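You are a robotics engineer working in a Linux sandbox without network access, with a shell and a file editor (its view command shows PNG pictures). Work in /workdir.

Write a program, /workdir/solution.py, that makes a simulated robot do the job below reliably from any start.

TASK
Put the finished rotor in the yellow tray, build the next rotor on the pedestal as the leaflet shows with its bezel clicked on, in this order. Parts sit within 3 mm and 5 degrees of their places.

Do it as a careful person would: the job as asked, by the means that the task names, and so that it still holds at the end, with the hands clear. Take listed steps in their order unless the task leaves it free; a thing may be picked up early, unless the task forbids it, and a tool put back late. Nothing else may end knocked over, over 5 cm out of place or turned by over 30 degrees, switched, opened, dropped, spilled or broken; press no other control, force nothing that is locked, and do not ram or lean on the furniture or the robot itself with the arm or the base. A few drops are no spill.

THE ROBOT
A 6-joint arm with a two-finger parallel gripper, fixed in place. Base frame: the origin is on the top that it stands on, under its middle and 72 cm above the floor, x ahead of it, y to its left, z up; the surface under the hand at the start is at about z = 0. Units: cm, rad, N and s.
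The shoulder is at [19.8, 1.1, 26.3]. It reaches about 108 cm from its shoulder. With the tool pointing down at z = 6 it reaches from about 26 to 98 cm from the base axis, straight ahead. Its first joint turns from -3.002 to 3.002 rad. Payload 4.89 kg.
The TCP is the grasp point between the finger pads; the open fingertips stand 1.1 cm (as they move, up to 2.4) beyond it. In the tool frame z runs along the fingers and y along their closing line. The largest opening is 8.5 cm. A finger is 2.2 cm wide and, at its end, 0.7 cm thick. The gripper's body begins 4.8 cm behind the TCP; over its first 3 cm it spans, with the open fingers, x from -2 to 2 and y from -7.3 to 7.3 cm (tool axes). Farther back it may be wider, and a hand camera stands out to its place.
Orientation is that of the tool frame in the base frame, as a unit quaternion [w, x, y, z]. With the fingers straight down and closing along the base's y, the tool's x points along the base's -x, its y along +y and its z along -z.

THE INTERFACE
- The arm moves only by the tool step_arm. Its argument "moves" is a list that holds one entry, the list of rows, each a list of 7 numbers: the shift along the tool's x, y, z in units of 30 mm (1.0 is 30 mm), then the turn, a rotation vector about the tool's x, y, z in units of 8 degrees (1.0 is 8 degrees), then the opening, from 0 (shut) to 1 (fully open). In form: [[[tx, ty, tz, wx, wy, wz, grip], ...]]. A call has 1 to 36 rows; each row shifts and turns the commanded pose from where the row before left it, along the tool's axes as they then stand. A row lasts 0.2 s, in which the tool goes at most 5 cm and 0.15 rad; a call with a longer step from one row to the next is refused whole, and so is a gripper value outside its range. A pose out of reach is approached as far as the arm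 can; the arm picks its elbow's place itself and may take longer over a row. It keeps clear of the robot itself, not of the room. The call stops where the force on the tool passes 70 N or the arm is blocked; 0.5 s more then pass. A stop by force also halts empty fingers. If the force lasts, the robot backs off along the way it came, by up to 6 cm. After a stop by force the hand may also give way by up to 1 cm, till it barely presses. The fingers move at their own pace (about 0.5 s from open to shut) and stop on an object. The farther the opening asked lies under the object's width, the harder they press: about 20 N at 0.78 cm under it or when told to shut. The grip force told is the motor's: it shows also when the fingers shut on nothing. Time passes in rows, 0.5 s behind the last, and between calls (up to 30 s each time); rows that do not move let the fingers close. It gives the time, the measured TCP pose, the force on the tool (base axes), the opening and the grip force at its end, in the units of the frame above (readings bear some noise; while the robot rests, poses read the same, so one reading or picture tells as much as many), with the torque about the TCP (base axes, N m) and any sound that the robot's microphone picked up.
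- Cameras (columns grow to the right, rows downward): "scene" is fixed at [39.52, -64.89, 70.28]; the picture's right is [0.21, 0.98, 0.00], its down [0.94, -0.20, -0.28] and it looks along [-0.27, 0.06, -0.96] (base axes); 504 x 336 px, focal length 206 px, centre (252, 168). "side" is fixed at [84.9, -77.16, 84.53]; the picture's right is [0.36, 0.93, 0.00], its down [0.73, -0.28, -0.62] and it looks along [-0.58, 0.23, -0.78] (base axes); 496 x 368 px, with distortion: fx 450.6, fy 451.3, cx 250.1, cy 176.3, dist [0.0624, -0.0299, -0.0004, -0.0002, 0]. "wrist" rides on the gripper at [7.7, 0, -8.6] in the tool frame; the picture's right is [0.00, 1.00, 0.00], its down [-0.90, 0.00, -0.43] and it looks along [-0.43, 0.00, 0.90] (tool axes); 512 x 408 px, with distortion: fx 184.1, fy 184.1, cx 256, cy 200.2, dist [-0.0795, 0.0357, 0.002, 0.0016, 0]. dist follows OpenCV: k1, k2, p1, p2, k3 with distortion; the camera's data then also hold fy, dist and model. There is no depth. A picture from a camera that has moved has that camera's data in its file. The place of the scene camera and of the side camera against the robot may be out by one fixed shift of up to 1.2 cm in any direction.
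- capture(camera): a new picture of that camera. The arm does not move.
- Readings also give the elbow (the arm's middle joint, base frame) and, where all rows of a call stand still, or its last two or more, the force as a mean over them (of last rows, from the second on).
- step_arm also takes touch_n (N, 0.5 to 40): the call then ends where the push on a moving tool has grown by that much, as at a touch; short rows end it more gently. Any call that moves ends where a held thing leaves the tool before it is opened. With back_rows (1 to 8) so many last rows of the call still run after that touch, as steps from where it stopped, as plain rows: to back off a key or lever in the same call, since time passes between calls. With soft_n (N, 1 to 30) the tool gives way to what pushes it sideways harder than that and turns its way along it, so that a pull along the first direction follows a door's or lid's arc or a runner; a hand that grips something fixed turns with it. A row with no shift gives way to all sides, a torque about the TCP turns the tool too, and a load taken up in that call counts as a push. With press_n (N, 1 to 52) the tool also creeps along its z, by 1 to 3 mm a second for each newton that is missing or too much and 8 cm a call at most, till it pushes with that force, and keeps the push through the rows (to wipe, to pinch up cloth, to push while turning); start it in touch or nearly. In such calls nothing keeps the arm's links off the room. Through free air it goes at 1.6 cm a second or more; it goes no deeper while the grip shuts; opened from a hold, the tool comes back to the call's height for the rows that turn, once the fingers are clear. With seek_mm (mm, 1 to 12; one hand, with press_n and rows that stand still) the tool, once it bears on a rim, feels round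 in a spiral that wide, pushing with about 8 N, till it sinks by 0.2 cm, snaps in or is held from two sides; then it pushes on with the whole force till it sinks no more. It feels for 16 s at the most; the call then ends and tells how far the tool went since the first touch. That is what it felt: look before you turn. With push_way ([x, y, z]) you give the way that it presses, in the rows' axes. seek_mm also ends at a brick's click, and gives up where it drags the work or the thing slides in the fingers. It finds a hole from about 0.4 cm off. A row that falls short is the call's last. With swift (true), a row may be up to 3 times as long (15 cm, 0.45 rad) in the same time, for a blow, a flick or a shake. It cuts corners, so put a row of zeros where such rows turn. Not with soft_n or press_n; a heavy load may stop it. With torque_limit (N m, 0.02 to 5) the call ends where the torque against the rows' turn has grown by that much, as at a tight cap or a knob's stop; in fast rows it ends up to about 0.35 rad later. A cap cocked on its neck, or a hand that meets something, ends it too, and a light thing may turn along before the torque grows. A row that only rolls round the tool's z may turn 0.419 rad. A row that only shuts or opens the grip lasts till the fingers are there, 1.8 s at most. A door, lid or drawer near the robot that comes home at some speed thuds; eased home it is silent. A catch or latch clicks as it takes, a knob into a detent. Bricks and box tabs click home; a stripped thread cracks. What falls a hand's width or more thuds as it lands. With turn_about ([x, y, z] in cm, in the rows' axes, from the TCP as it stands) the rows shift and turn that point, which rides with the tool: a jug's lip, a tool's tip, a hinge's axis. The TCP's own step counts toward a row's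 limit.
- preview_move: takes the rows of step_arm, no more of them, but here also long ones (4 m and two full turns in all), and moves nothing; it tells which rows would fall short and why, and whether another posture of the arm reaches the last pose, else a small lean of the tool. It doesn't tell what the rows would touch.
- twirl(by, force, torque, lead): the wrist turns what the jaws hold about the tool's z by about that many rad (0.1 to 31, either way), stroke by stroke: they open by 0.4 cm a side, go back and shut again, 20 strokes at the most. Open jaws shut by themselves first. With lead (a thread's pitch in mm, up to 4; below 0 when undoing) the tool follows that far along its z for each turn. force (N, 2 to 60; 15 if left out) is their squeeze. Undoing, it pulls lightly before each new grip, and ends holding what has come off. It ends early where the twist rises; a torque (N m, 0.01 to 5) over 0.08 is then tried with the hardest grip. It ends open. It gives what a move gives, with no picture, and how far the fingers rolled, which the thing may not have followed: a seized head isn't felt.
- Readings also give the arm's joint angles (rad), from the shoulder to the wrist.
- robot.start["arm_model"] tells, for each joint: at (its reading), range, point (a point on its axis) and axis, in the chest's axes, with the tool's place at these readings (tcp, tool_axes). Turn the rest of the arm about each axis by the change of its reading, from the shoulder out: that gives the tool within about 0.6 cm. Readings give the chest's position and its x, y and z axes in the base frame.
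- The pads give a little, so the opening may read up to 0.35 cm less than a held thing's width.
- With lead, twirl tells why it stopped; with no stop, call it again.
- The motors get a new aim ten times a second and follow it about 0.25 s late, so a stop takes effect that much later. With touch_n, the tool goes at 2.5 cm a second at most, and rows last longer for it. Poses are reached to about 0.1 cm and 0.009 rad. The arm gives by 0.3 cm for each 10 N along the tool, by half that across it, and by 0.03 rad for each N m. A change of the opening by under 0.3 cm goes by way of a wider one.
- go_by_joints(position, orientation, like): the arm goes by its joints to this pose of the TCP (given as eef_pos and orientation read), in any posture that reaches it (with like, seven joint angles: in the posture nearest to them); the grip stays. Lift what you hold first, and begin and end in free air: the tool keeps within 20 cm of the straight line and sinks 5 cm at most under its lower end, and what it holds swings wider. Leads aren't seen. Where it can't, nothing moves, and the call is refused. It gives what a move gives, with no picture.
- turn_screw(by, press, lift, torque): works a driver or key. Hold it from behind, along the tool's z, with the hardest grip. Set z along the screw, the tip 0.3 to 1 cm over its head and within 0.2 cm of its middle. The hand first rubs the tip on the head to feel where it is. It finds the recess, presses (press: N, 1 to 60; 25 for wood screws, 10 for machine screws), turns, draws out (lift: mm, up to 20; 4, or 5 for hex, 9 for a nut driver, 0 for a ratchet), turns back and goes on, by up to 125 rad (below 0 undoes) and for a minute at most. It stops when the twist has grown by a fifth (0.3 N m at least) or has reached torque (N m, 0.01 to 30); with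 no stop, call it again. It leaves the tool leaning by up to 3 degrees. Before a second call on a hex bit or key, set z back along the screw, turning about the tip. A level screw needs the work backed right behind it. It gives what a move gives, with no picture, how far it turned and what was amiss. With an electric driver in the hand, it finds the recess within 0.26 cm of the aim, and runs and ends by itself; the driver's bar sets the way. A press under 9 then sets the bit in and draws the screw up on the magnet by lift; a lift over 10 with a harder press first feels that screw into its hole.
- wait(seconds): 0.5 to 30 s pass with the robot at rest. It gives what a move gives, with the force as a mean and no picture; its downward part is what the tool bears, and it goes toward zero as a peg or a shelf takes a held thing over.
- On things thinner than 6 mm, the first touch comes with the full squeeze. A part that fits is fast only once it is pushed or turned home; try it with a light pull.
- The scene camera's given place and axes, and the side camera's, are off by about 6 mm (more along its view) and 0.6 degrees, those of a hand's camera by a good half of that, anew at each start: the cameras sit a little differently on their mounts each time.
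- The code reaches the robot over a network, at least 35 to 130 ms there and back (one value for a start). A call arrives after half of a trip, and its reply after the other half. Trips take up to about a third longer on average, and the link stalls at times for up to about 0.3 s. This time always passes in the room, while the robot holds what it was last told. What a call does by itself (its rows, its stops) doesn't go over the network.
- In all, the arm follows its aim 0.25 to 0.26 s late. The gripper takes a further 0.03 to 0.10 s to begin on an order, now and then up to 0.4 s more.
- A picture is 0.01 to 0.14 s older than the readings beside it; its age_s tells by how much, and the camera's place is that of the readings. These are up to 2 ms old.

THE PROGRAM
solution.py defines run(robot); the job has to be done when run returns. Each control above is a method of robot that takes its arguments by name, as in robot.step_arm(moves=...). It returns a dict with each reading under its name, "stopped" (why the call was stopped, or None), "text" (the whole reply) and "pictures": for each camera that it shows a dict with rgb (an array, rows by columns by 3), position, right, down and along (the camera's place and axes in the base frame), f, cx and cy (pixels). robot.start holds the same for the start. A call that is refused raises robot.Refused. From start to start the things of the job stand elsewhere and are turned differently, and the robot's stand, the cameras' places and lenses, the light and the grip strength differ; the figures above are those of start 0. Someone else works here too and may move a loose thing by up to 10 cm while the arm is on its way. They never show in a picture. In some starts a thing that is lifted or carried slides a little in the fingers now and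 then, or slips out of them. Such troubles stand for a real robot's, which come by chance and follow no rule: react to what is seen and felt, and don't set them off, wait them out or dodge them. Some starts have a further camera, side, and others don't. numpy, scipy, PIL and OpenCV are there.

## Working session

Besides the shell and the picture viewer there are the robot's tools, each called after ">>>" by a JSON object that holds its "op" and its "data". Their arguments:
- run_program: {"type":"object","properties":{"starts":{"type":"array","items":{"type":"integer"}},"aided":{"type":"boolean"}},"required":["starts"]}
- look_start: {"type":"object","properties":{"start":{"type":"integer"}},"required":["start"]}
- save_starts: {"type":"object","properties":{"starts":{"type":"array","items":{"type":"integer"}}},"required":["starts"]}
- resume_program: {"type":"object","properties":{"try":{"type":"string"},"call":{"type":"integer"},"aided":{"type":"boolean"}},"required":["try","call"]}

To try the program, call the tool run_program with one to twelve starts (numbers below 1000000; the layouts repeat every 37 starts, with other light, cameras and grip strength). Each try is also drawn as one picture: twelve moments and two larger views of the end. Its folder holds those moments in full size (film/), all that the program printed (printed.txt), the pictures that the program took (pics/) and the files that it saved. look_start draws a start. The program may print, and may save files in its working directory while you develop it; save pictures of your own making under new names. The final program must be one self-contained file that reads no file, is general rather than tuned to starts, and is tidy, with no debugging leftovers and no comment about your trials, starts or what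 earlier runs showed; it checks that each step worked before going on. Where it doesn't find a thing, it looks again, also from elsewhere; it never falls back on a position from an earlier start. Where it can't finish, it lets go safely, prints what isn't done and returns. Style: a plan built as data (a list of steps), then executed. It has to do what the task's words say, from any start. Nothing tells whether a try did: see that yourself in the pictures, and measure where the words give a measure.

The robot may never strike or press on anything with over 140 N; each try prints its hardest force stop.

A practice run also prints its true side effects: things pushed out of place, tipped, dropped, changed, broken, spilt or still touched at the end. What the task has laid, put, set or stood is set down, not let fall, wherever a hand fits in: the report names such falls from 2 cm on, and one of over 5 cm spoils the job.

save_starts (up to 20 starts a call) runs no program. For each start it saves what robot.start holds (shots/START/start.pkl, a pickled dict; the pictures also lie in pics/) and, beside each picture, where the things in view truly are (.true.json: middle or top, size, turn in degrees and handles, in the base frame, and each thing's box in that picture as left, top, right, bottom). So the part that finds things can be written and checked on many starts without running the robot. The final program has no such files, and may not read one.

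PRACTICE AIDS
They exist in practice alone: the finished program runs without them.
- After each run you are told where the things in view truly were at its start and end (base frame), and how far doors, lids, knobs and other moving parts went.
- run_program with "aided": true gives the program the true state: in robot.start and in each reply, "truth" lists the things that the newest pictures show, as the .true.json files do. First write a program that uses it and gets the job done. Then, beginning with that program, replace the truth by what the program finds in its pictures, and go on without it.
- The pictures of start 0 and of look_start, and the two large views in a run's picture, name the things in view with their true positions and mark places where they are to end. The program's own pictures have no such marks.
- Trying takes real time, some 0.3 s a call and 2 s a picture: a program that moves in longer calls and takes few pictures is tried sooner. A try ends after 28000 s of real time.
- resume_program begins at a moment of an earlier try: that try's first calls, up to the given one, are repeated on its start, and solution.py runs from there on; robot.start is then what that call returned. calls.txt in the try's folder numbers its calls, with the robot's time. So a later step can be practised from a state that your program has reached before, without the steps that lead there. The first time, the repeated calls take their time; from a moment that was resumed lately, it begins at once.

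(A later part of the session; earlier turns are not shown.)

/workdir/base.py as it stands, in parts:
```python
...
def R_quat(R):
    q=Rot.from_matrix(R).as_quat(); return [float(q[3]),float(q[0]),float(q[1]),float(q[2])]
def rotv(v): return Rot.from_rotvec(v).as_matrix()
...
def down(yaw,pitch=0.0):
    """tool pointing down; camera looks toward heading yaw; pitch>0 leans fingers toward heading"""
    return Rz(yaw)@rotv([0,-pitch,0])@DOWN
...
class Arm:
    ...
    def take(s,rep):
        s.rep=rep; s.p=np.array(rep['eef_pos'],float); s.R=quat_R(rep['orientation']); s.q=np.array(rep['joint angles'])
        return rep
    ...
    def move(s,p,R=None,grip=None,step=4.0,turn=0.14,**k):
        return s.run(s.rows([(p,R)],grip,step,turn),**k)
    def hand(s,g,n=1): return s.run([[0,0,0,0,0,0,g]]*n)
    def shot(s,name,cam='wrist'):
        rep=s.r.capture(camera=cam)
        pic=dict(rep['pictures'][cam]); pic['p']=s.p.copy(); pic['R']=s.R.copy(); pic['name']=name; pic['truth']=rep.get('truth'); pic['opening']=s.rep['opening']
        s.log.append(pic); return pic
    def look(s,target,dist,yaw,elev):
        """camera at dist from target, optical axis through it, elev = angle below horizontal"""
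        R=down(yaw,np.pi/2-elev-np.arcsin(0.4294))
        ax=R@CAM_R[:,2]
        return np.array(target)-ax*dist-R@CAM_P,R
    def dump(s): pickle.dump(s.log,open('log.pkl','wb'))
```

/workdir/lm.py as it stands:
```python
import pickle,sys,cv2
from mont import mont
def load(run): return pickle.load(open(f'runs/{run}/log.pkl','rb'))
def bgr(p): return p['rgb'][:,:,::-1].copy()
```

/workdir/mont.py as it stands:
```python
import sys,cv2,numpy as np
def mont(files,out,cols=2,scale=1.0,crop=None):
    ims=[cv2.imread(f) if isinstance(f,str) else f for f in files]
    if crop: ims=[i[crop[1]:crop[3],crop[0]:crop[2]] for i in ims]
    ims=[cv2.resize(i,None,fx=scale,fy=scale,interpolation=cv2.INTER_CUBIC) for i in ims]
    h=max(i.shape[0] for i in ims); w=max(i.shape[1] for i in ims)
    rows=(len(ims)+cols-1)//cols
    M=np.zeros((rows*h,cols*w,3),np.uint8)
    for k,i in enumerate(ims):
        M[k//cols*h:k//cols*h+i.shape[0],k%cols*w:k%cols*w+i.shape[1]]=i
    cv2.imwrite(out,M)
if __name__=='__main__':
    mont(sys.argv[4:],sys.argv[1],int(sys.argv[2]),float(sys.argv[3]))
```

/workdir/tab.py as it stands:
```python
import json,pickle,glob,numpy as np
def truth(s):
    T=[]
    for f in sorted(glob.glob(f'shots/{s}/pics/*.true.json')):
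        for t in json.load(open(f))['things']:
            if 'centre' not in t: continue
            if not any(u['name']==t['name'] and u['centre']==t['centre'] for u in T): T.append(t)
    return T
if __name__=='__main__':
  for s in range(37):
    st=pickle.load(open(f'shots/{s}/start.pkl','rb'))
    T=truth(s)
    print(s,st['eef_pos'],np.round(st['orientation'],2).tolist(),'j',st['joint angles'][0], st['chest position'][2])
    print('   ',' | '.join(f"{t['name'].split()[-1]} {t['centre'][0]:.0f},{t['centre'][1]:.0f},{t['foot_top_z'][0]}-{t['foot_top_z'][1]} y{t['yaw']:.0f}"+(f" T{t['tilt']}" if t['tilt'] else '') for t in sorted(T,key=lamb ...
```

View /workdir/tmp/b.png

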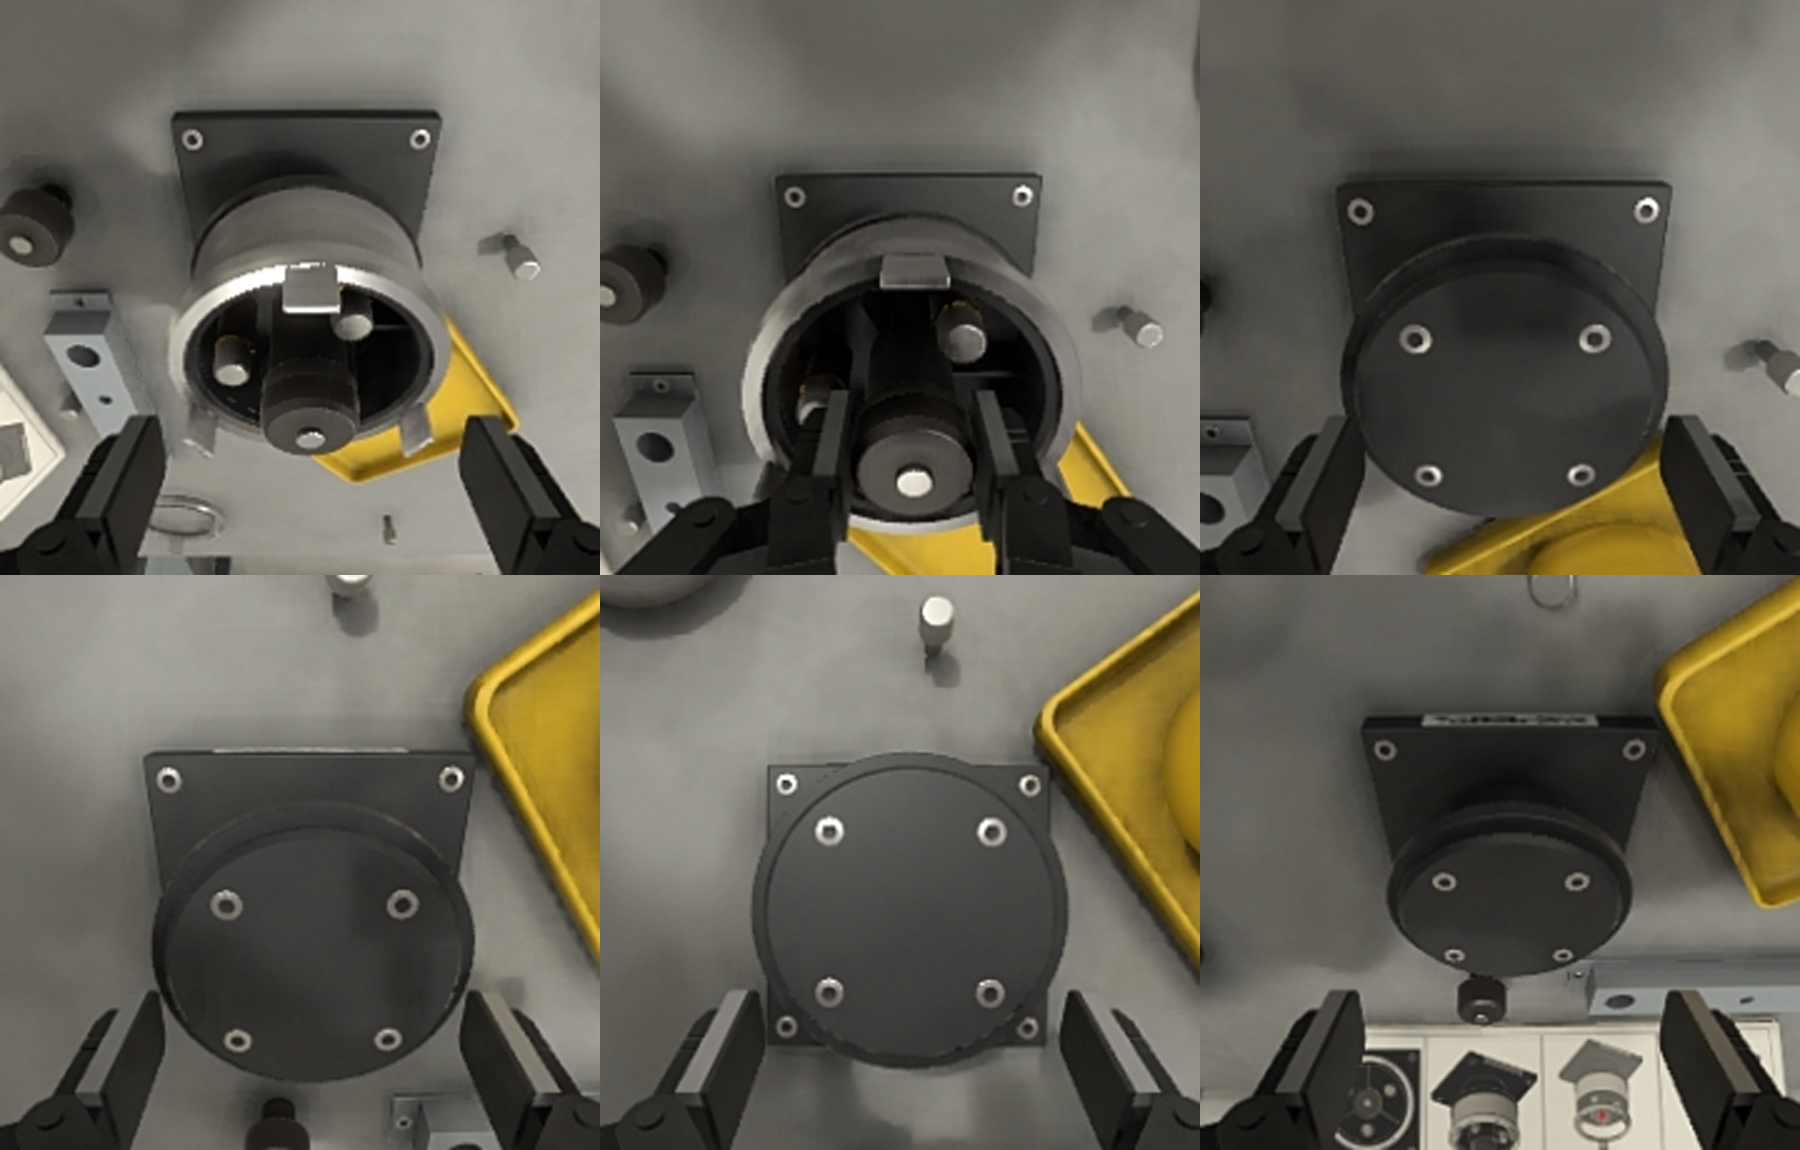

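View /workdir/runs/004_start0/film.png

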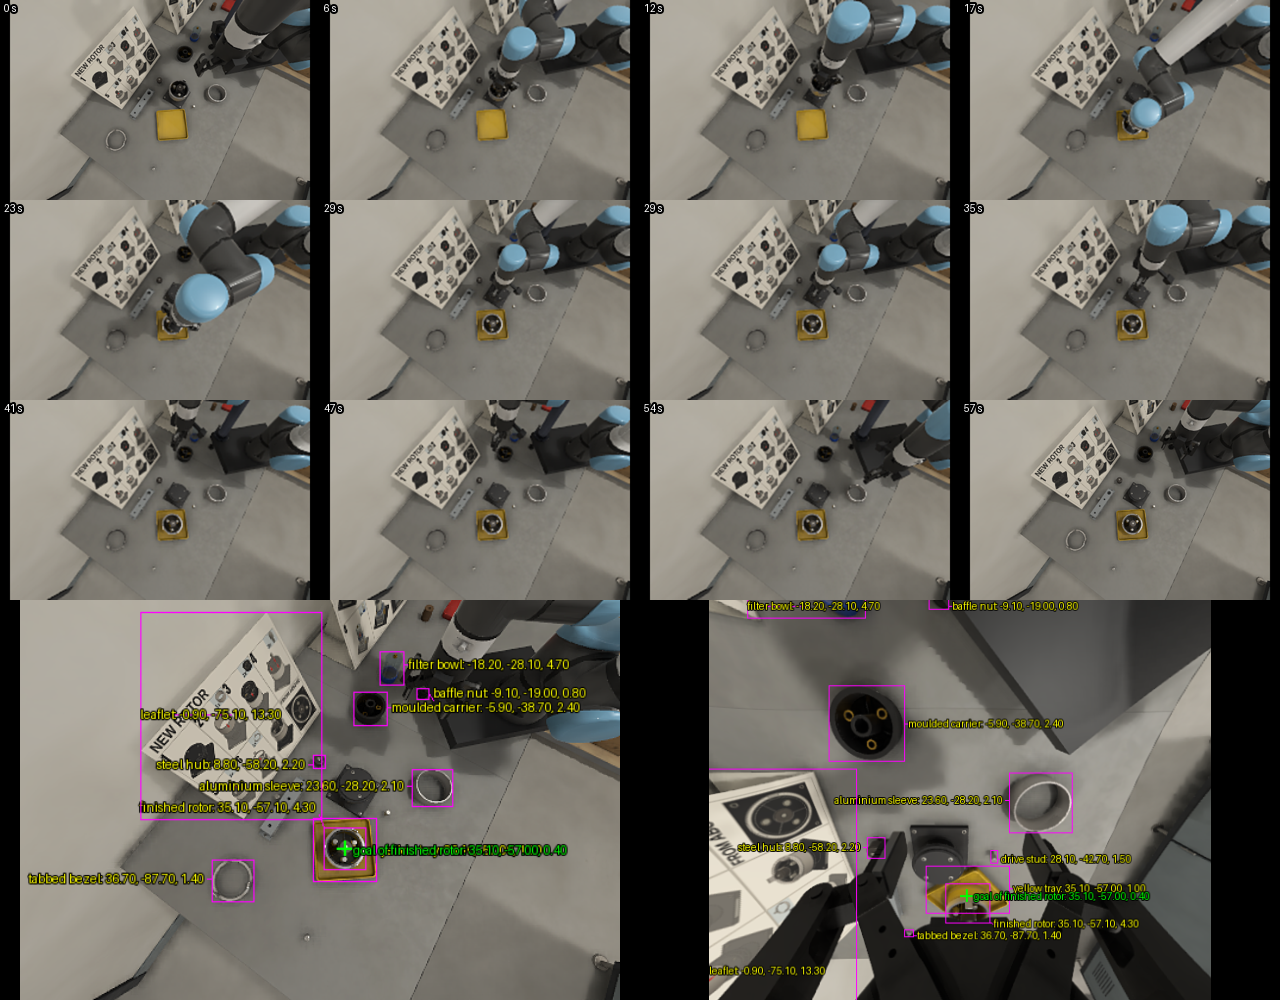

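```bash
cd /workdir; python3 -c "
import pickle,numpy as np
for s in (29,1,33):
    st=pickle.load(open(f'shots/{s}/start.pkl','rb')); print(s,st['arm_model'],st['elbow'])
for s in range(37):
    st=pickle.load(open(f'shots/{s}/start.pkl','rb')); w=st['pictures']['wrist']; m=st['arm_model']
    print(s,st['joint angles'],m['point'][0],w['rgb'].shape,w['f'],w['cx'],w['cy'],w.get('dist'),np.round(w['position']-st['eef_pos'],2),np.round(w['along'],3))
" | cut -c1-900
cat > ex3.py <<'E'
def run(robot):
    a=Arm(robot)
    a.move([25,-50,20],down(-1.2))
    for z in (4,12,22):
      for tilt in (0,0.25,0.5):
        out=[]
        for r in (34,40,46,52,60,70):
            az=np.radians(np.arange(-70,-140,-2))
            wps=[([6+r*np.cos(t),r*np.sin(t),z],down(t-np.pi/2+0.0,0)@np.eye(3) if False else rotv(tilt*np.array([np.cos(t),np.sin(t),0])*-1)@down(t)) for t in az]
            rows=a.rows(wps,step=1e3,turn=10)
            txt=robot.preview_move(moves=[rows])['text']
            import re
            m=re.search(r'row (\d+)',txt)
            out.append((r,int(np.degrees(az[int(m.group(1))-1]).round()) if m else None))
        print(z,tilt,out,np.round(wps[10][1][:,2],2))
    print(txt)
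    print(robot.preview_move(moves=[a.rows([([-5.9,-38.7,6],down(-1.7))],step=1e3,turn=10)]))
    try:
        rep=a.take(robot.go_by_joints(position=[-5.9,-38.7,22],orientation=R_quat(down(-1.7))))
        print(rep['text'])
    except robot.Refused as e: print('refused',e)
E
cat base.py ex3.py > solution.py
```

```text
29 {'at': [1.55282, -1.65911, 0.0, 1.50884, -0.15027, 1.5708, 1.55247], 'range': [[-2.96706, 2.96706], [-1.65806, 1.95477], [0.0, 0.0], [0.03491, 2.86234], [-1.15192, 4.76475], [-2.96706, 2.96706], [-3.05433, 3.05433]], 'point': [[6.0, 0.0, 0.0], [-7.8, 0.25, 0.0], [-7.8, 0.25, 0.0], [4.54, -42.31, -3.75], [4.43, -48.18, 35.01], [-8.27, -47.95, 35.01], [-8.09, -37.96, 25.01]], 'axis': [[0.0, 0.0, 1.0], [-0.9998, 0.018, 0.0], [0.0, 0.0, 0.0], [-0.9998, 0.018, 0.0], [0.9998, -0.018, 0.0], [-0.018, -0.9998, 0.0], [0.0, 0.0, -1.0]], 'slides': [False, False, False, False, False, False, False], 'tcp': [-8.09, -37.96, 10.81], 'tool_axes': [[-1.0, -0.0004, 0.0], [-0.0004, 1.0, 0.0], [0.0, 0.0, -1.0]]} [4.54, -42.28, 22.56]
1 {'at': [-0.64193, 0.13073, 0.0, 1.87274, 2.00364, 1.57132, -0.64211], 'range': [[-2.96706, 2.96706], [-1.65806, 1.95477], [0.0, 0.0], [0.03491, 2.86234], [-1.15192, 4.76475], [-2.96706, 2.96706], [-3.05433, 3.05433]], 'point': [[6.0, 0.0, 0.0], [14.26, 11.05, 0.0], [14.26, 11.05, 0.0], [10.85, -2.76, 42.14], [39.36, -24.06, 25.71], [46.96, -13.89, 25.71], [54.97, -19.89, 15.71]], 'axis': [[0.0, 0.0, 1.0], [0.5987, 0.8009, 0.0], [0.0, 0.0, 0.0], [0.5987, 0.8009, 0.0], [-0.5987, -0.8009, 0.0], [-0.8009, 0.5987, -0.0004], [0.0, -0.0006, -1.0]], 'slides': [False, False, False, False, False, False, False], 'tcp': [54.97, -19.89, 1.51], 'tool_axes': [[-1.0, -0.0002, 0.0], [-0.0002, 1.0, -0.0006], [0.0, -0.0006, -1.0]]} [10.85, -2.74, 68.31]
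33 {'at': [1.39033, 0.11083, 0.0, 1.70135, 1.81252, 1.5708, 1.39033], 'range': [[-2.96706, 2.96706], [-1.65806, 1.95477], [0.0, 0.0], [0.03491, 2.86234], [-1.15192, 4.76475], [-2.96706, 2.96706], [-3.05433, 3.05433]], 'point': [[6.0, 0.0, 0.0], [-7.58, 2.48, 0.0], [-7.58, 2.48, 0.0], [6.16, 4.75, 42.24], [12.99, 42.2, 32.87], [0.5, 44.48, 32.87], [2.29, 54.32, 22.88]], 'axis': [[0.0, 0.0, 1.0], [-0.9837, 0.1795, 0.0], [0.0, 0.0, 0.0], [-0.9837, 0.1795, 0.0], [0.9837, -0.1795, 0.0], [-0.1795, -0.9837, -0.0003], [0.0, 0.0003, -1.0]], 'slides': [False, False, False, False, False, False, False], 'tcp': [2.29, 54.32, 8.67], 'tool_axes': [[-1.0, 0.0, 0.0], [0.0, 1.0, 0.0003], [0.0, 0.0003, -1.0]]} [6.07, 4.6, 68.35]
0 [-1.492, -0.075, 0.0, 1.957, 1.881, 1.571, -1.492] [6.0, 0.0, 0.0] (408, 512, 3) 184.1 256.0 200.2 [-0.0795  0.0357  0.002   0.0016  0.    ] [-7.66 -0.06  8.66] [ 0.429  0.    -0.903]
1 [-0.642, 0.131, 0.0, 1.873, 2.004, 1.571, -0.642] [6.0, 0.0, 0.0] (408, 512, 3) 184.1 256.0 200.2 [-0.0795  0.0357  0.002   0.0016  0.    ] [-7.67  0.1   8.71] [ 0.43   0.001 -0.903]
2 [-1.038, 0.03, 0.0, 1.826, 1.855, 1.571, -1.038] [6.0, 0.0, 0.0] (408, 512, 3) 184.1 256.0 200.2 [-0.0795  0.0357  0.002   0.0016  0.    ] [-7.66 -0.05  8.7 ] [ 0.428 -0.    -0.904]
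3 [-0.026, -0.126, 0.0, 1.89, 1.765, 1.571, -0.026] [6.0, 0.0, 0.0] (408, 512, 3) 184.1 256.0 200.2 [-0.0795  0.0357  0.002   0.0016  0.    ] [-7.68 -0.07  8.7 ] [ 0.429  0.    -0.903]
4 [-1.536, 0.054, 0.0, 1.888, 1.943, 1.571, -1.536] [6.0, 0.0, 0.0] (408, 512, 3) 184.1 256.0 200.2 [-0.0795  0.0357  0.002   0.0016  0.    ] [-7.69 -0.04  8.69] [ 0.43   0.    -0.903]
5 [-1.477, 0.33, 0.0, 1.571, 1.901, 1.571, -1.477] [6.0, 0.0, 0.0] (408, 512, 3) 184.1 256.0 200.2 [-0.0795  0.0357  0.002   0.0016  0.    ] [-7.61  0.02  8.71] [ 0.43   0.    -0.903]
6 [-0.04, -0.262, 0.0, 1.99, 1.728, 1.571, -0.04] [6.0, 0.0, 0.0] (408, 512, 3) 184.1 256.0 200.2 [-0.0795  0.0357  0.002   0.0016  0.    ] [-7.7  -0.04  8.68] [ 0.43   0.001 -0.903]
7 [-0.185, 0.113, 0.0, 1.813, 1.927, 1.571, -0.185] [6.0, 0.0, 0.0] (408, 512, 3) 184.1 256.0 200.2 [-0.0795  0.0357  0.002   0.0016  0.    ] [-7.77  0.02  8.7 ] [ 0.432  0.001 -0.902]
8 [-1.538, -0.15, 0.0, 2.182, 2.032, 1.571, -1.538] [6.0, 0.0, 0.0] (408, 512, 3) 184.1 256.0 200.2 [-0.0795  0.0357  0.002   0.0016  0.    ] [-7.64 -0.03  8.69] [ 0.43  -0.001 -0.903]
9 [-0.625, -0.051, 0.0, 1.979, 1.929, 1.571, -0.625] [6.0, 0.0, 0.0] (408, 512, 3) 184.1 256.0 200.2 [-0.0795  0.0357  0.002   0.0016  0.    ] [-7.73 -0.05  8.67] [ 0.43  -0.    -0.903]
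10 [-0.634, -0.066, 0.0, 2.025, 1.958, 1.571, -0.634] [6.0, 0.0, 0.0] (408, 512, 3) 184.1 256.0 200.2 [-0.0795  0.0357  0.002   0.0016  0.    ] [-7.61 -0.02  8.68] [ 0.43  -0.001 -0.903]
11 [0.428, 0.099, 0.0, 1.735, 1.833, 1.571, 0.428] [6.0, 0.0, 0.0] (408, 512, 3) 184.1 256.0 200.2 [-0.0795  0.0357  0.002   0.0016  0.    ] [-7.75  0.02  8.7 ] [ 0.43   0.    -0.903]
12 [-0.3, 0.089, 0.0, 1.906, 1.995, 1.571, -0.302] [6.0, 0.0, 0.0] (408, 512, 3) 184.1 256.0 200.2 [-0.0795  0.0357  0.002   0.0016  0.    ] [-7.73  0.01  8.72] [ 0.429  0.    -0.903]
13 [-0.152, 0.099, 0.0, 1.681, 1.78, 1.571, -0.152] [6.0, 0.0, 0.0] (408, 512, 3) 184.1 256.0 200.2 [-0.0795  0.0357  0.002   0.0016  0.    ] [-7.74 -0.03  8.72] [ 0.43  -0.001 -0.903]
14 [-1.407, 0.012, 0.0, 1.812, 1.824, 1.571, -1.407] [6.0, 0.0, 0.0] (408, 512, 3) 184.1 256.0 200.2 [-0.0795  0.0357  0.002   0.0016  0.    ] [-7.74  0.    8.7 ] [ 0.43  -0.    -0.903]
15 [-1.588, 0.012, 0.0, 1.785, 1.798, 1.571, -1.587] [6.0, 0.0, 0.0] (408, 512, 3) 184.1 256.0 200.2 [-0.0795  0.0357  0.002   0.0016  0.    ] [-7.64 -0.07  8.69] [ 0.43  -0.    -0.903]
16 [-1.19, -0.183, 0.0, 2.187, 2.005, 1.571, -1.19] [6.0, 0.0, 0.0] (408, 512, 3) 184.1 256.0 200.2 [-0.0795  0.0357  0.002   0.0016  0.    ] [-7.75  0.06  8.7 ] [ 0.43  -0.001 -0.903]
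17 [-0.782, -0.12, 0.0, 1.89, 1.77, 1.573, -0.782] [6.0, 0.0, 0.0] (408, 512, 3) 184.1 256.0 200.2 [-0.0795  0.0357  0.002   0.0016  0.    ] [-7.68  0.04  8.69] [ 0.429 -0.001 -0.903]
18 [-0.731, -0.229, 0.0, 1.972, 1.744, 1.571, -0.733] [6.0, 0.0, 0.0] (408, 512, 3) 184.1 256.0 200.2 [-0.0795  0.0357  0.002   0.0016  0.    ] [-7.59  0.02  8.71] [ 0.43  -0.    -0.903]
19 [-0.099, -0.131, 0.0, 2.086, 1.955, 1.571, -0.098] [6.0, 0.0, 0.0] (408, 512, 3) 184.1 256.0 200.2 [-0.0795  0.0357  0.002   0.0016  0.    ] [-7.75  0.03  8.69] [ 0.43  -0.    -0.903]
20 [-1.778, 0.239, 0.0, 1.637, 1.876, 1.571, -1.778] [6.0, 0.0, 0.0] (408, 512, 3) 184.1 256.0 200.2 [-0.0795  0.0357  0.002   0.0016  0.    ] [-7.74 -0.03  8.68] [ 0.431  0.    -0.902]
21 [-0.958, -0.237, 0.0, 2.107, 1.869, 1.571, -0.958] [6.0, 0.0, 0.0] (408, 512, 3) 184.1 256.0 200.2 [-0.0795  0.0357  0.002   0.0016  0.    ] [-7.68 -0.05  8.7 ] [ 0.431 -0.    -0.902]
22 [-0.66, 0.141, 0.0, 1.707, 1.85, 1.571, -0.661] [6.0, 0.0, 0.0] (408, 512, 3) 184.1 256.0 200.2 [-0.0795  0.0357  0.002   0.0016  0.    ] [-7.71  0.06  8.7 ] [ 0.43  -0.    -0.903]
23 [-1.702, -0.021, 0.0, 1.977, 1.957, 1.571, -1.702] [6.0, 0.0, 0.0] (408, 512, 3) 184.1 256.0 200.2 [-0.0795  0.0357  0.002   0.0016  0.    ] [-7.65  0.05  8.71] [ 0.43   0.    -0.903]
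24 [-0.335, -0.033, 0.0, 2.016, 1.981, 1.571, -0.335] [6.0, 0.0, 0.0] (408, 512, 3) 184.1 256.0 200.2 [-0.0795  0.0357  0.002   0.0016  0.    ] [-7.66 -0.04  8.67] [ 0.43  -0.001 -0.903]
25 [-1.449, -0.155, 0.0, 2.032, 1.876, 1.571, -1.449] [6.0, 0.0, 0.0] (408, 512, 3) 184.1 256.0 200.2 [-0.0795  0.0357  0.002   0.0016  0.    ] [-7.61 -0.03  8.69] [ 0.43  -0.001 -0.903]
26 [-1.107, 0.026, 0.0, 1.887, 1.915, 1.571, -1.107] [6.0, 0.0, 0.0] (408, 512, 3) 184.1 256.0 200.2 [-0.0795  0.0357  0.002   0.0016  0.    ] [-7.71  0.06  8.7 ] [ 0.43  -0.    -0.903]
27 [-0.356, 0.126, 0.0, 1.841, 1.967, 1.571, -0.356] [6.0, 0.0, 0.0] (408, 512, 3) 184.1 256.0 200.2 [-0.0795  0.0357  0.002   0.0016  0.    ] [-7.59  0.    8.73] [ 0.432 -0.002 -0.902]
28 [0.044, 0.164, 0.0, 1.714, 1.878, 1.571, 0.044] [6.0, 0.0, 0.0] (408, 512, 3) 184.1 256.0 200.2 [-0.0795  0.0357  0.002   0.0016  0.    ] [-7.64  0.02  8.71] [ 0.43  -0.001 -0.903]
29 [1.553, -1.66, 0.0, 1.51, -0.15, 1.571, 1.552] [6.0, 0.0, 0.0] (408, 512, 3) 184.1 256.0 200.2 [-0.0795  0.0357  0.002   0.0016  0.    ] [-7.73  0.02  8.72] [ 0.43  -0.    -0.903]
30 [-0.892, 0.147, 0.0, 1.873, 2.018, 1.571, -0.892] [6.0, 0.0, 0.0] (408, 512, 3) 184.1 256.0 200.2 [-0.0795  0.0357  0.002   0.0016  0.    ] [-7.64  0.    8.68] [ 0.429  0.    -0.903]
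31 [0.314, 0.239, 0.0, 1.728, 1.969, 1.571, 0.312] [6.0, 0.0, 0.0] (408, 512, 3) 184.1 256.0 200.2 [-0.0795  0.0357  0.002   0.0016  0.    ] [-7.69 -0.05  8.7 ] [ 0.433 -0.    -0.902]
32 [-1.386, 0.234, 0.0, 1.531, 1.765, 1.571, -1.386] [6.0, 0.0, 0.0] (408, 512, 3) 184.1 256.0 200.2 [-0.0795  0.0357  0.002   0.0016  0.    ] [-7.62  0.05  8.7 ] [ 0.43   0.    -0.903]
33 [1.391, 0.112, 0.0, 1.702, 1.813, 1.571, 1.391] [6.0, 0.0, 0.0] (408, 512, 3) 184.1 256.0 200.2 [-0.0795  0.0357  0.002   0.0016  0.    ] [-7.63  0.06  8.67] [ 0.43   0.    -0.903]
34 [-1.576, 0.047, 0.0, 1.972, 2.019, 1.571, -1.576] [6.0, 0.0, 0.0] (408, 512, 3) 184.1 256.0 200.2 [-0.0795  0.0357  0.002   0.0016  0.    ] [-7.66  0.09  8.67] [ 0.431  0.001 -0.902]
35 [-1.3, -0.026, 0.0, 2.046, 2.019, 1.571, -1.3] [6.0, 0.0, 0.0] (408, 512, 3) 184.1 256.0 200.2 [-0.0795  0.0357  0.002   0.0016  0.    ] [-7.6   0.05  8.7 ] [ 0.43  -0.001 -0.903]
36 [-1.269, 0.061, 0.0, 1.901, 1.963, 1.571, -1.269] [6.0, 0.0, 0.0] (408, 512, 3) 184.1 256.0 200.2 [-0.0795  0.0357  0.002   0.0016  0.    ] [-7.73  0.02  8.66] [ 0.431 -0.    -0.902]
```

>>> {"op": "run_program", "data": {"starts": [0]}}

```text
start 0: the program ran to its end; ended at 10 s after 57 calls; force stops 0; side effects: none; picture: runs/005_start0/film.png
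truly, at the start (base frame, cm): finished rotor middle [19.2, -50.1, 9.5], turned 135.0 degrees; yellow tray top [35.1, -57.0, 0.4], turned 82.0 degrees; aluminium sleeve middle [23.6, -28.2, 2.1], turned 30.0 degrees; moulded carrier middle [-5.9, -38.7, 2.4], turned -13.0 degrees; drive stud middle [53.9, -70.9, 1.5], turned -165.0 degrees; drive stud middle [28.1, -42.7, 1.5], turned -168.0 degrees; drive stud middle [17.1, -72.1, 1.5], turned 94.0 degrees; steel hub middle [8.8, -58.2, 2.2], turned 95.0 degrees; tabbed bezel middle [36.7, -87.7, 1.4], turned -56.0 degrees; yellow tray middle [35.1, -57.0, 1.0], turned 82.0 degrees
truly, at the end (base frame, cm): finished rotor middle [19.2, -50.1, 9.5], turned 135.0 degrees; yellow tray top [35.1, -57.0, 0.4], turned 82.0 degrees; aluminium sleeve middle [23.6, -28.2, 2.1], turned 30.0 degrees; moulded carrier middle [-5.9, -38.7, 2.4], turned -13.0 degrees; drive stud middle [53.9, -70.9, 1.5], turned -165.0 degrees; drive stud middle [28.1, -42.7, 1.5], turned -168.0 degrees; drive stud middle [17.1, -72.1, 1.5], turned 94.0 degrees; steel hub middle [8.8, -58.2, 2.2], turned 95.0 degrees; tabbed bezel middle [36.7, -87.7, 1.4], turned -56.0 degrees; yellow tray middle [35.1, -57.0, 1.0], turned 82.0 degrees; leaflet middle [-0.9, -75.1, 13.3], turned 136.0 degrees
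4 0 [(34, -84), (40, -92), (46, -94), (52, -98), (60, -102), (70, -112)] [ 0.  0. -1.]
4 0.25 [(34, -94), (40, -100), (46, -100), (52, -104), (60, -110), (70, -120)] [-0.25 -0.   -0.97]
4 0.5 [(34, -106), (40, -108), (46, -110), (52, -114), (60, -118), (70, None)] [-0.48 -0.   -0.88]
12 0 [(34, -86), (40, -90), (46, -100), (52, -96), (60, -100), (70, -106)] [ 0.  0. -1.]
12 0.25 [(34, -96), (40, -100), (46, -106), (52, -102), (60, -106), (70, -112)] [-0.25 -0.   -0.97]
12 0.5 [(34, -104), (40, -110), (46, -108), (52, -108), (60, -112), (70, -118)] [-0.48 -0.   -0.88]
22 0 [(34, -86), (40, -88), (46, -100), (52, -102), (60, -98), (70, -102)] [ 0.  0. -1.]
22 0.25 [(34, -96), (40, -98), (46, -106), (52, -108), (60, -102), (70, -108)] [-0.25 -0.   -0.97]
22 0.5 [(34, -104), (40, -108), (46, -114), (52, -112), (60, -108), (70, -114)] [-0.48 -0.   -0.88]
would fall short: row 23, 24, 25, 26, 27, 28, 29, 30, 31, 32, 33, 34, 35 (row 23: the arm would meet the robot's body; short by 2.5 cm and 0.035 rad; another posture of the arm reaches the last pose)
{'stopped': None, 'text': "would fall short: row 1 (row 1: the arm would meet the robot's body; short by 11.6 cm and 0.157 rad; no clear posture reaches the last pose from here)", 'would fall short': "row 1 (row 1: the arm would meet the robot's body; short by 11.6 cm and 0.157 rad; no clear posture reaches the last pose from here)", 'pictures': {}}
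refused it found no way there; nothing moved
```

```bash
cd /workdir; python3 -c "
from tab import *
for t in truth(9): print(t['name'],t['centre'],t['yaw'])"
cat > ex4.py <<'E'
def run(robot):
    a=Arm(robot)
    T={'finished rotor':[54,-27,9.5]}
    for t in robot.start['truth']:
        if 'centre' in t: T.setdefault(t['name'],t['centre']); print(t['name'],t['centre'])
    def go(p,R,name=None,**k):
        R=a.R if R is None else R
        rep=a.move(p,R,**k)
        if np.linalg.norm(a.p-p)>0.6: print('SHORT',np.round(p,1),rep['text'][-400:])
        if name: a.shot(name)
    def up(z=22): go([a.p[0],a.p[1],z],None)
    def view(t,d,yaw,e,name):
        p,R=a.look(t,d,yaw,np.radians(e)); go([p[0],p[1],max(p[2],a.p[2])],R); go(p,R,name)
    c=np.array(T['finished rotor'])
    go(c+[0,0,15],down(0))
    view(c+[0,0,2],16,0,89,'rotor'); view(c+[0,0,2],19,0,10,'rotor'); up(); view(c+[0,0,2],19,-np.pi/2,10,'rotor'); up();view(c+[0,0,2],17,-np.pi/2,50,'rotor'); up()
    go(c+[0,0,15],down(0))
    go(c+[0,0,6],down(0),grip=0.65)
    go(c+[0,0,3.5],None,step=1,touch_n=5); a.hand(0)
    go(c+[0,0,5.5],None,step=0.5); go(c+[0,0,12],None)
    t=np.array(T['yellow tray'])
    go([t[0],t[1],c[2]+12],None); go([t[0],t[1],9.5],None)
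    a.move([t[0],t[1],7],None,step=0.3,touch_n=4); a.hand(0.7)
    go([t[0],t[1],22],None,grip=0.7)
    c[2]=6
    go(c+[0,0,16],down(0),grip=1)
    view(c,15,0,89,'ped'); view(c,18,0,40,'ped'); view(c,19,0,10,'ped'); up(18); view(c,15,-np.pi/2,60,'ped'); view(c,19,-np.pi/2,10,'ped'); up(18); view(c+[0,0,1],16,np.pi*-0.95,65,'ped'); up(); view(c+[0,0,1],16,-np.pi/2,89,'ped'); up()
    t=np.array(T['moulded carrier'])
    view(t+[0,0,2.4],13.5,-np.pi/2,89,'carrier'); view(t+[0,0,2.4],13.5,-np.pi/2,55,'carrier');view(t+[0,0,1],19,-np.pi/2,20,'carrier'); up(); view(t+[0,0,2.4],13.5,-2.6,65,'carrier'); up()
    t=np.array(T['aluminium sleeve'])
    view(t+[0,0,2.1],13.5,0,89,'sleeve'); view(t+[0,0,1],19,0,20,'sleeve'); up()
    t=np.array(T['steel hub'])
    view(t+[0,0,2],12.5,-1.0,89,'hub'); up(); view(t+[0,0,0],15,-np.pi/2,22,'hub'); up()
    t=np.array(T['tabbed bezel'])
    view(t+[0,0,0],13.5,-1.3,80,'bezel'); up(); view(t+[0,0,0],17,-1.3,20,'bezel'); view(t+[0,0,0],14,-1.0,45,'bezel'); up()
    t=np.array([68,-41,2.4])
    view(t,14,-np.pi/2,75,'rack'); up()
    for dx,dy,dz in ((-16,-24.5,5),(-6,-24.5,5)):
        view(c*[1,1,0]+[dx-5,dy,dz],15.5,-np.pi/2,45,'leaf'); up()
    a.dump()
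E
cat base.py ex4.py > solution.py
```

```text
finished rotor [54.0, -26.8, 9.5] -180.0
aluminium sleeve [44.1, -5.8, 2.1] -139.0
moulded carrier [34.8, -35.7, 2.4] 33.0
drive stud [87.5, -47.0, 1.5] 126.0
drive stud [82.7, -33.8, 1.5] 29.0
drive stud [46.9, -34.9, 1.5] 124.0
steel hub [84.8, -24.7, 2.2] 166.0
tabbed bezel [96.9, -30.6, 1.4] -101.0
yellow tray [68.4, -24.8, 1.0] 94.0
```

>>> {"op": "run_program", "data": {"starts": [9], "aided": true}}

```text
start 9: the program ran to its end; ended at 130 s after 105 calls; force stops 0; side effects: none; picture: runs/006_start9/film.png
truly, at the start (base frame, cm): finished rotor middle [54.0, -26.8, 9.5], turned -180.0 degrees; yellow tray top [68.4, -24.8, 0.4], turned 94.0 degrees; aluminium sleeve middle [44.1, -5.8, 2.1], turned -139.0 degrees; moulded carrier middle [34.8, -35.7, 2.4], turned 33.0 degrees; drive stud middle [87.5, -47.0, 1.5], turned 126.0 degrees; drive stud middle [82.7, -33.8, 1.5], turned 29.0 degrees; drive stud middle [46.9, -34.9, 1.5], turned 124.0 degrees; steel hub middle [84.8, -24.7, 2.2], turned 166.0 degrees; tabbed bezel middle [96.9, -30.6, 1.4], turned -101.0 degrees; yellow tray middle [68.4, -24.8, 1.0], turned 94.0 degrees
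truly, at the end (base frame, cm): finished rotor middle [68.4, -24.8, 4.3], turned 180.0 degrees; yellow tray top [68.4, -24.8, 0.4], turned 94.0 degrees; aluminium sleeve middle [44.1, -5.8, 2.1], turned -139.0 degrees; moulded carrier middle [34.8, -35.7, 2.4], turned 33.0 degrees; drive stud middle [87.5, -47.0, 1.5], turned 126.0 degrees; drive stud middle [82.7, -33.8, 1.5], turned 29.0 degrees; steel hub middle [84.8, -24.7, 2.2], turned 166.0 degrees; tabbed bezel middle [96.9, -30.6, 1.4], turned -101.0 degrees; leaflet middle [62.5, -56.0, 13.3], turned -179.0 degrees; filter bowl middle [12.0, -37.8, 4.7], turned 180.0 degrees; yellow tray middle [68.4, -24.8, 1.0], turned 94.0 degrees
 [-0.703, 0.258, 0.0, 2.773, 3.286, 1.365, -0.67]
elbow: [14.96, -6.36, 67.21]
out of reach, approached as far as the arm can: row 1 (row 1: the arm would meet the robot's body; short by 0.9 cm and 0.105 rad)
joints allow a turn about the tool's z of: [3.665, -2.269]
chest position: [0.0, 0.0, 26.3]
chest axes: [[1.0, 0.0, 0.0], [0.0, 1.0, 0.0], [0.0, 0.0, 1.0]]
SHORT [ 86.5 -27.4  22. ] ipper_force: 0.1
joint angles: [-0.536, 1.246, 0.0, 0.117, 1.025, 1.398, 0.37]
elbow: [40.9, -19.98, 39.82]
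out of reach, approached as far as the arm can: row 13 (row 13: joint 3 at its end (1 is at the shoulder); short by 3.1 cm and 0.07 rad)
joints allow a turn about the tool's z of: [2.618, -3.316]
chest position: [0.0, 0.0, 26.3]
chest axes: [[1.0, 0.0, 0.0], [0.0, 1.0, 0.0], [0.0, 0.0, 1.0]]
SHORT [ 86.5 -27.4   5.7] pper_force: 0.1
joint angles: [-0.538, 1.374, 0.0, 0.082, 1.094, 1.395, 0.401]
elbow: [42.18, -20.38, 34.77]
out of reach, approached as far as the arm can: row 3 (row 3: joint 3 at its end (1 is at the shoulder); short by 1.1 cm and 0.017 rad)
joints allow a turn about the tool's z of: [2.618, -3.316]
chest position: [0.0, 0.0, 26.3]
chest axes: [[1.0, 0.0, 0.0], [0.0, 1.0, 0.0], [0.0, 0.0, 1.0]]
SHORT [ 85.1 -26.6  22. ] ripper_force: 0.1
joint angles: [-0.538, 1.381, 0.0, 0.019, 1.044, 1.395, 0.401]
elbow: [42.16, -21.05, 34.04]
out of reach, approached as far as the arm can: row 1 (row 1: joint 3 at its end (1 is at the shoulder); short by 1.0 cm and 0.0 rad)
joints allow a turn about the tool's z of: [2.618, -3.316]
chest position: [0.0, 0.0, 26.3]
chest axes: [[1.0, 0.0, 0.0], [0.0, 1.0, 0.0], [0.0, 0.0, 1.0]]
SHORT [ 97.6 -33.3  22. ] ce: 0.0
joint angles: [-0.433, 1.304, 0.0, 0.063, 1.421, 1.702, 0.972]
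elbow: [43.6, -16.46, 37.72]
out of reach, approached as far as the arm can: row 5 (row 5: joint 3 at its end (1 is at the shoulder); short by 0.4 cm and 0.017 rad)
joints allow a turn about the tool's z of: [2.094, -4.014]
chest position: [-0.01, 0.0, 26.3]
chest axes: [[1.0, -0.0001, 0.0], [0.0001, 1.0, 0.0], [0.0, 0.0, 1.0]]
SHORT [ 97.6 -33.3   4.4] 3
gripper_force: 0.0
joint angles: [-0.44, 1.335, 0.0, 0.021, 1.4, 1.686, 0.958]
elbow: [43.79, -16.85, 36.3]
out of reach, approached as far as the arm can: row 1 (row 1: joint 3 at its end (1 is at the shoulder); short by 2.9 cm and 0.07 rad)
joints allow a turn about the tool's z of: [2.094, -4.014]
chest position: [0.0, 0.0, 26.3]
chest axes: [[1.0, 0.0, 0.0], [0.0, 1.0, 0.0], [0.0, 0.0, 1.0]]
```

```bash
cd /workdir; grep -E "SHORT|out of" runs/006_start9/printed.txt | cut -c1-170; python3 -c "
from lm import *
L=load('006_start9')
print([(i,p['name']) for i,p in enumerate(L)])
mont([bgr(L[i])[::-1,::-1] for i in (1,2,5,6,11,12,13,14,15)],'tmp/b.png',3,2.5,(146,110,366,310))
"
```

```text
SHORT [37.8 -5.8  8.9] : 8.53
out of reach, approached as far as the arm can: row 6 (row 6: the arm would meet the robot's body; short by 0.5 cm and 0.052 rad)
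SHORT [37.8 -5.8  8.9] .53
out of reach, approached as far as the arm can: row 1 (row 1: the arm would meet the robot's body; short by 0.9 cm and 0.105 rad)
SHORT [ 86.5 -27.4  22. ] ipper_force: 0.1
out of reach, approached as far as the arm can: row 13 (row 13: joint 3 at its end (1 is at the shoulder); short by 3.1 cm and 0.07 rad)
SHORT [ 86.5 -27.4   5.7] pper_force: 0.1
out of reach, approached as far as the arm can: row 3 (row 3: joint 3 at its end (1 is at the shoulder); short by 1.1 cm and 0.017 rad)
SHORT [ 85.1 -26.6  22. ] ripper_force: 0.1
out of reach, approached as far as the arm can: row 1 (row 1: joint 3 at its end (1 is at the shoulder); short by 1.0 cm and 0.0 rad)
SHORT [ 97.6 -33.3  22. ] ce: 0.0
out of reach, approached as far as the arm can: row 5 (row 5: joint 3 at its end (1 is at the shoulder); short by 0.4 cm and 0.017 rad)
SHORT [ 97.6 -33.3   4.4] 3
out of reach, approached as far as the arm can: row 1 (row 1: joint 3 at its end (1 is at the shoulder); short by 2.9 cm and 0.07 rad)
[(0, 'rotor'), (1, 'rotor'), (2, 'rotor'), (3, 'rotor'), (4, 'ped'), (5, 'ped'), (6, 'ped'), (7, 'ped'), (8, 'ped'), (9, 'ped'), (10, 'ped'), (11, 'carrier'), (12, 'carrier'), (13, 'carrier'), (14, 'carrier'), (15, 'sleeve'), (16, 'sleeve'), (17, 'hub'), (18, 'hub'), (19, 'bezel'), (20, 'bezel'), (21, 'bezel'), (22, 'rack'), (23, 'leaf'), (24, 'leaf')]
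```

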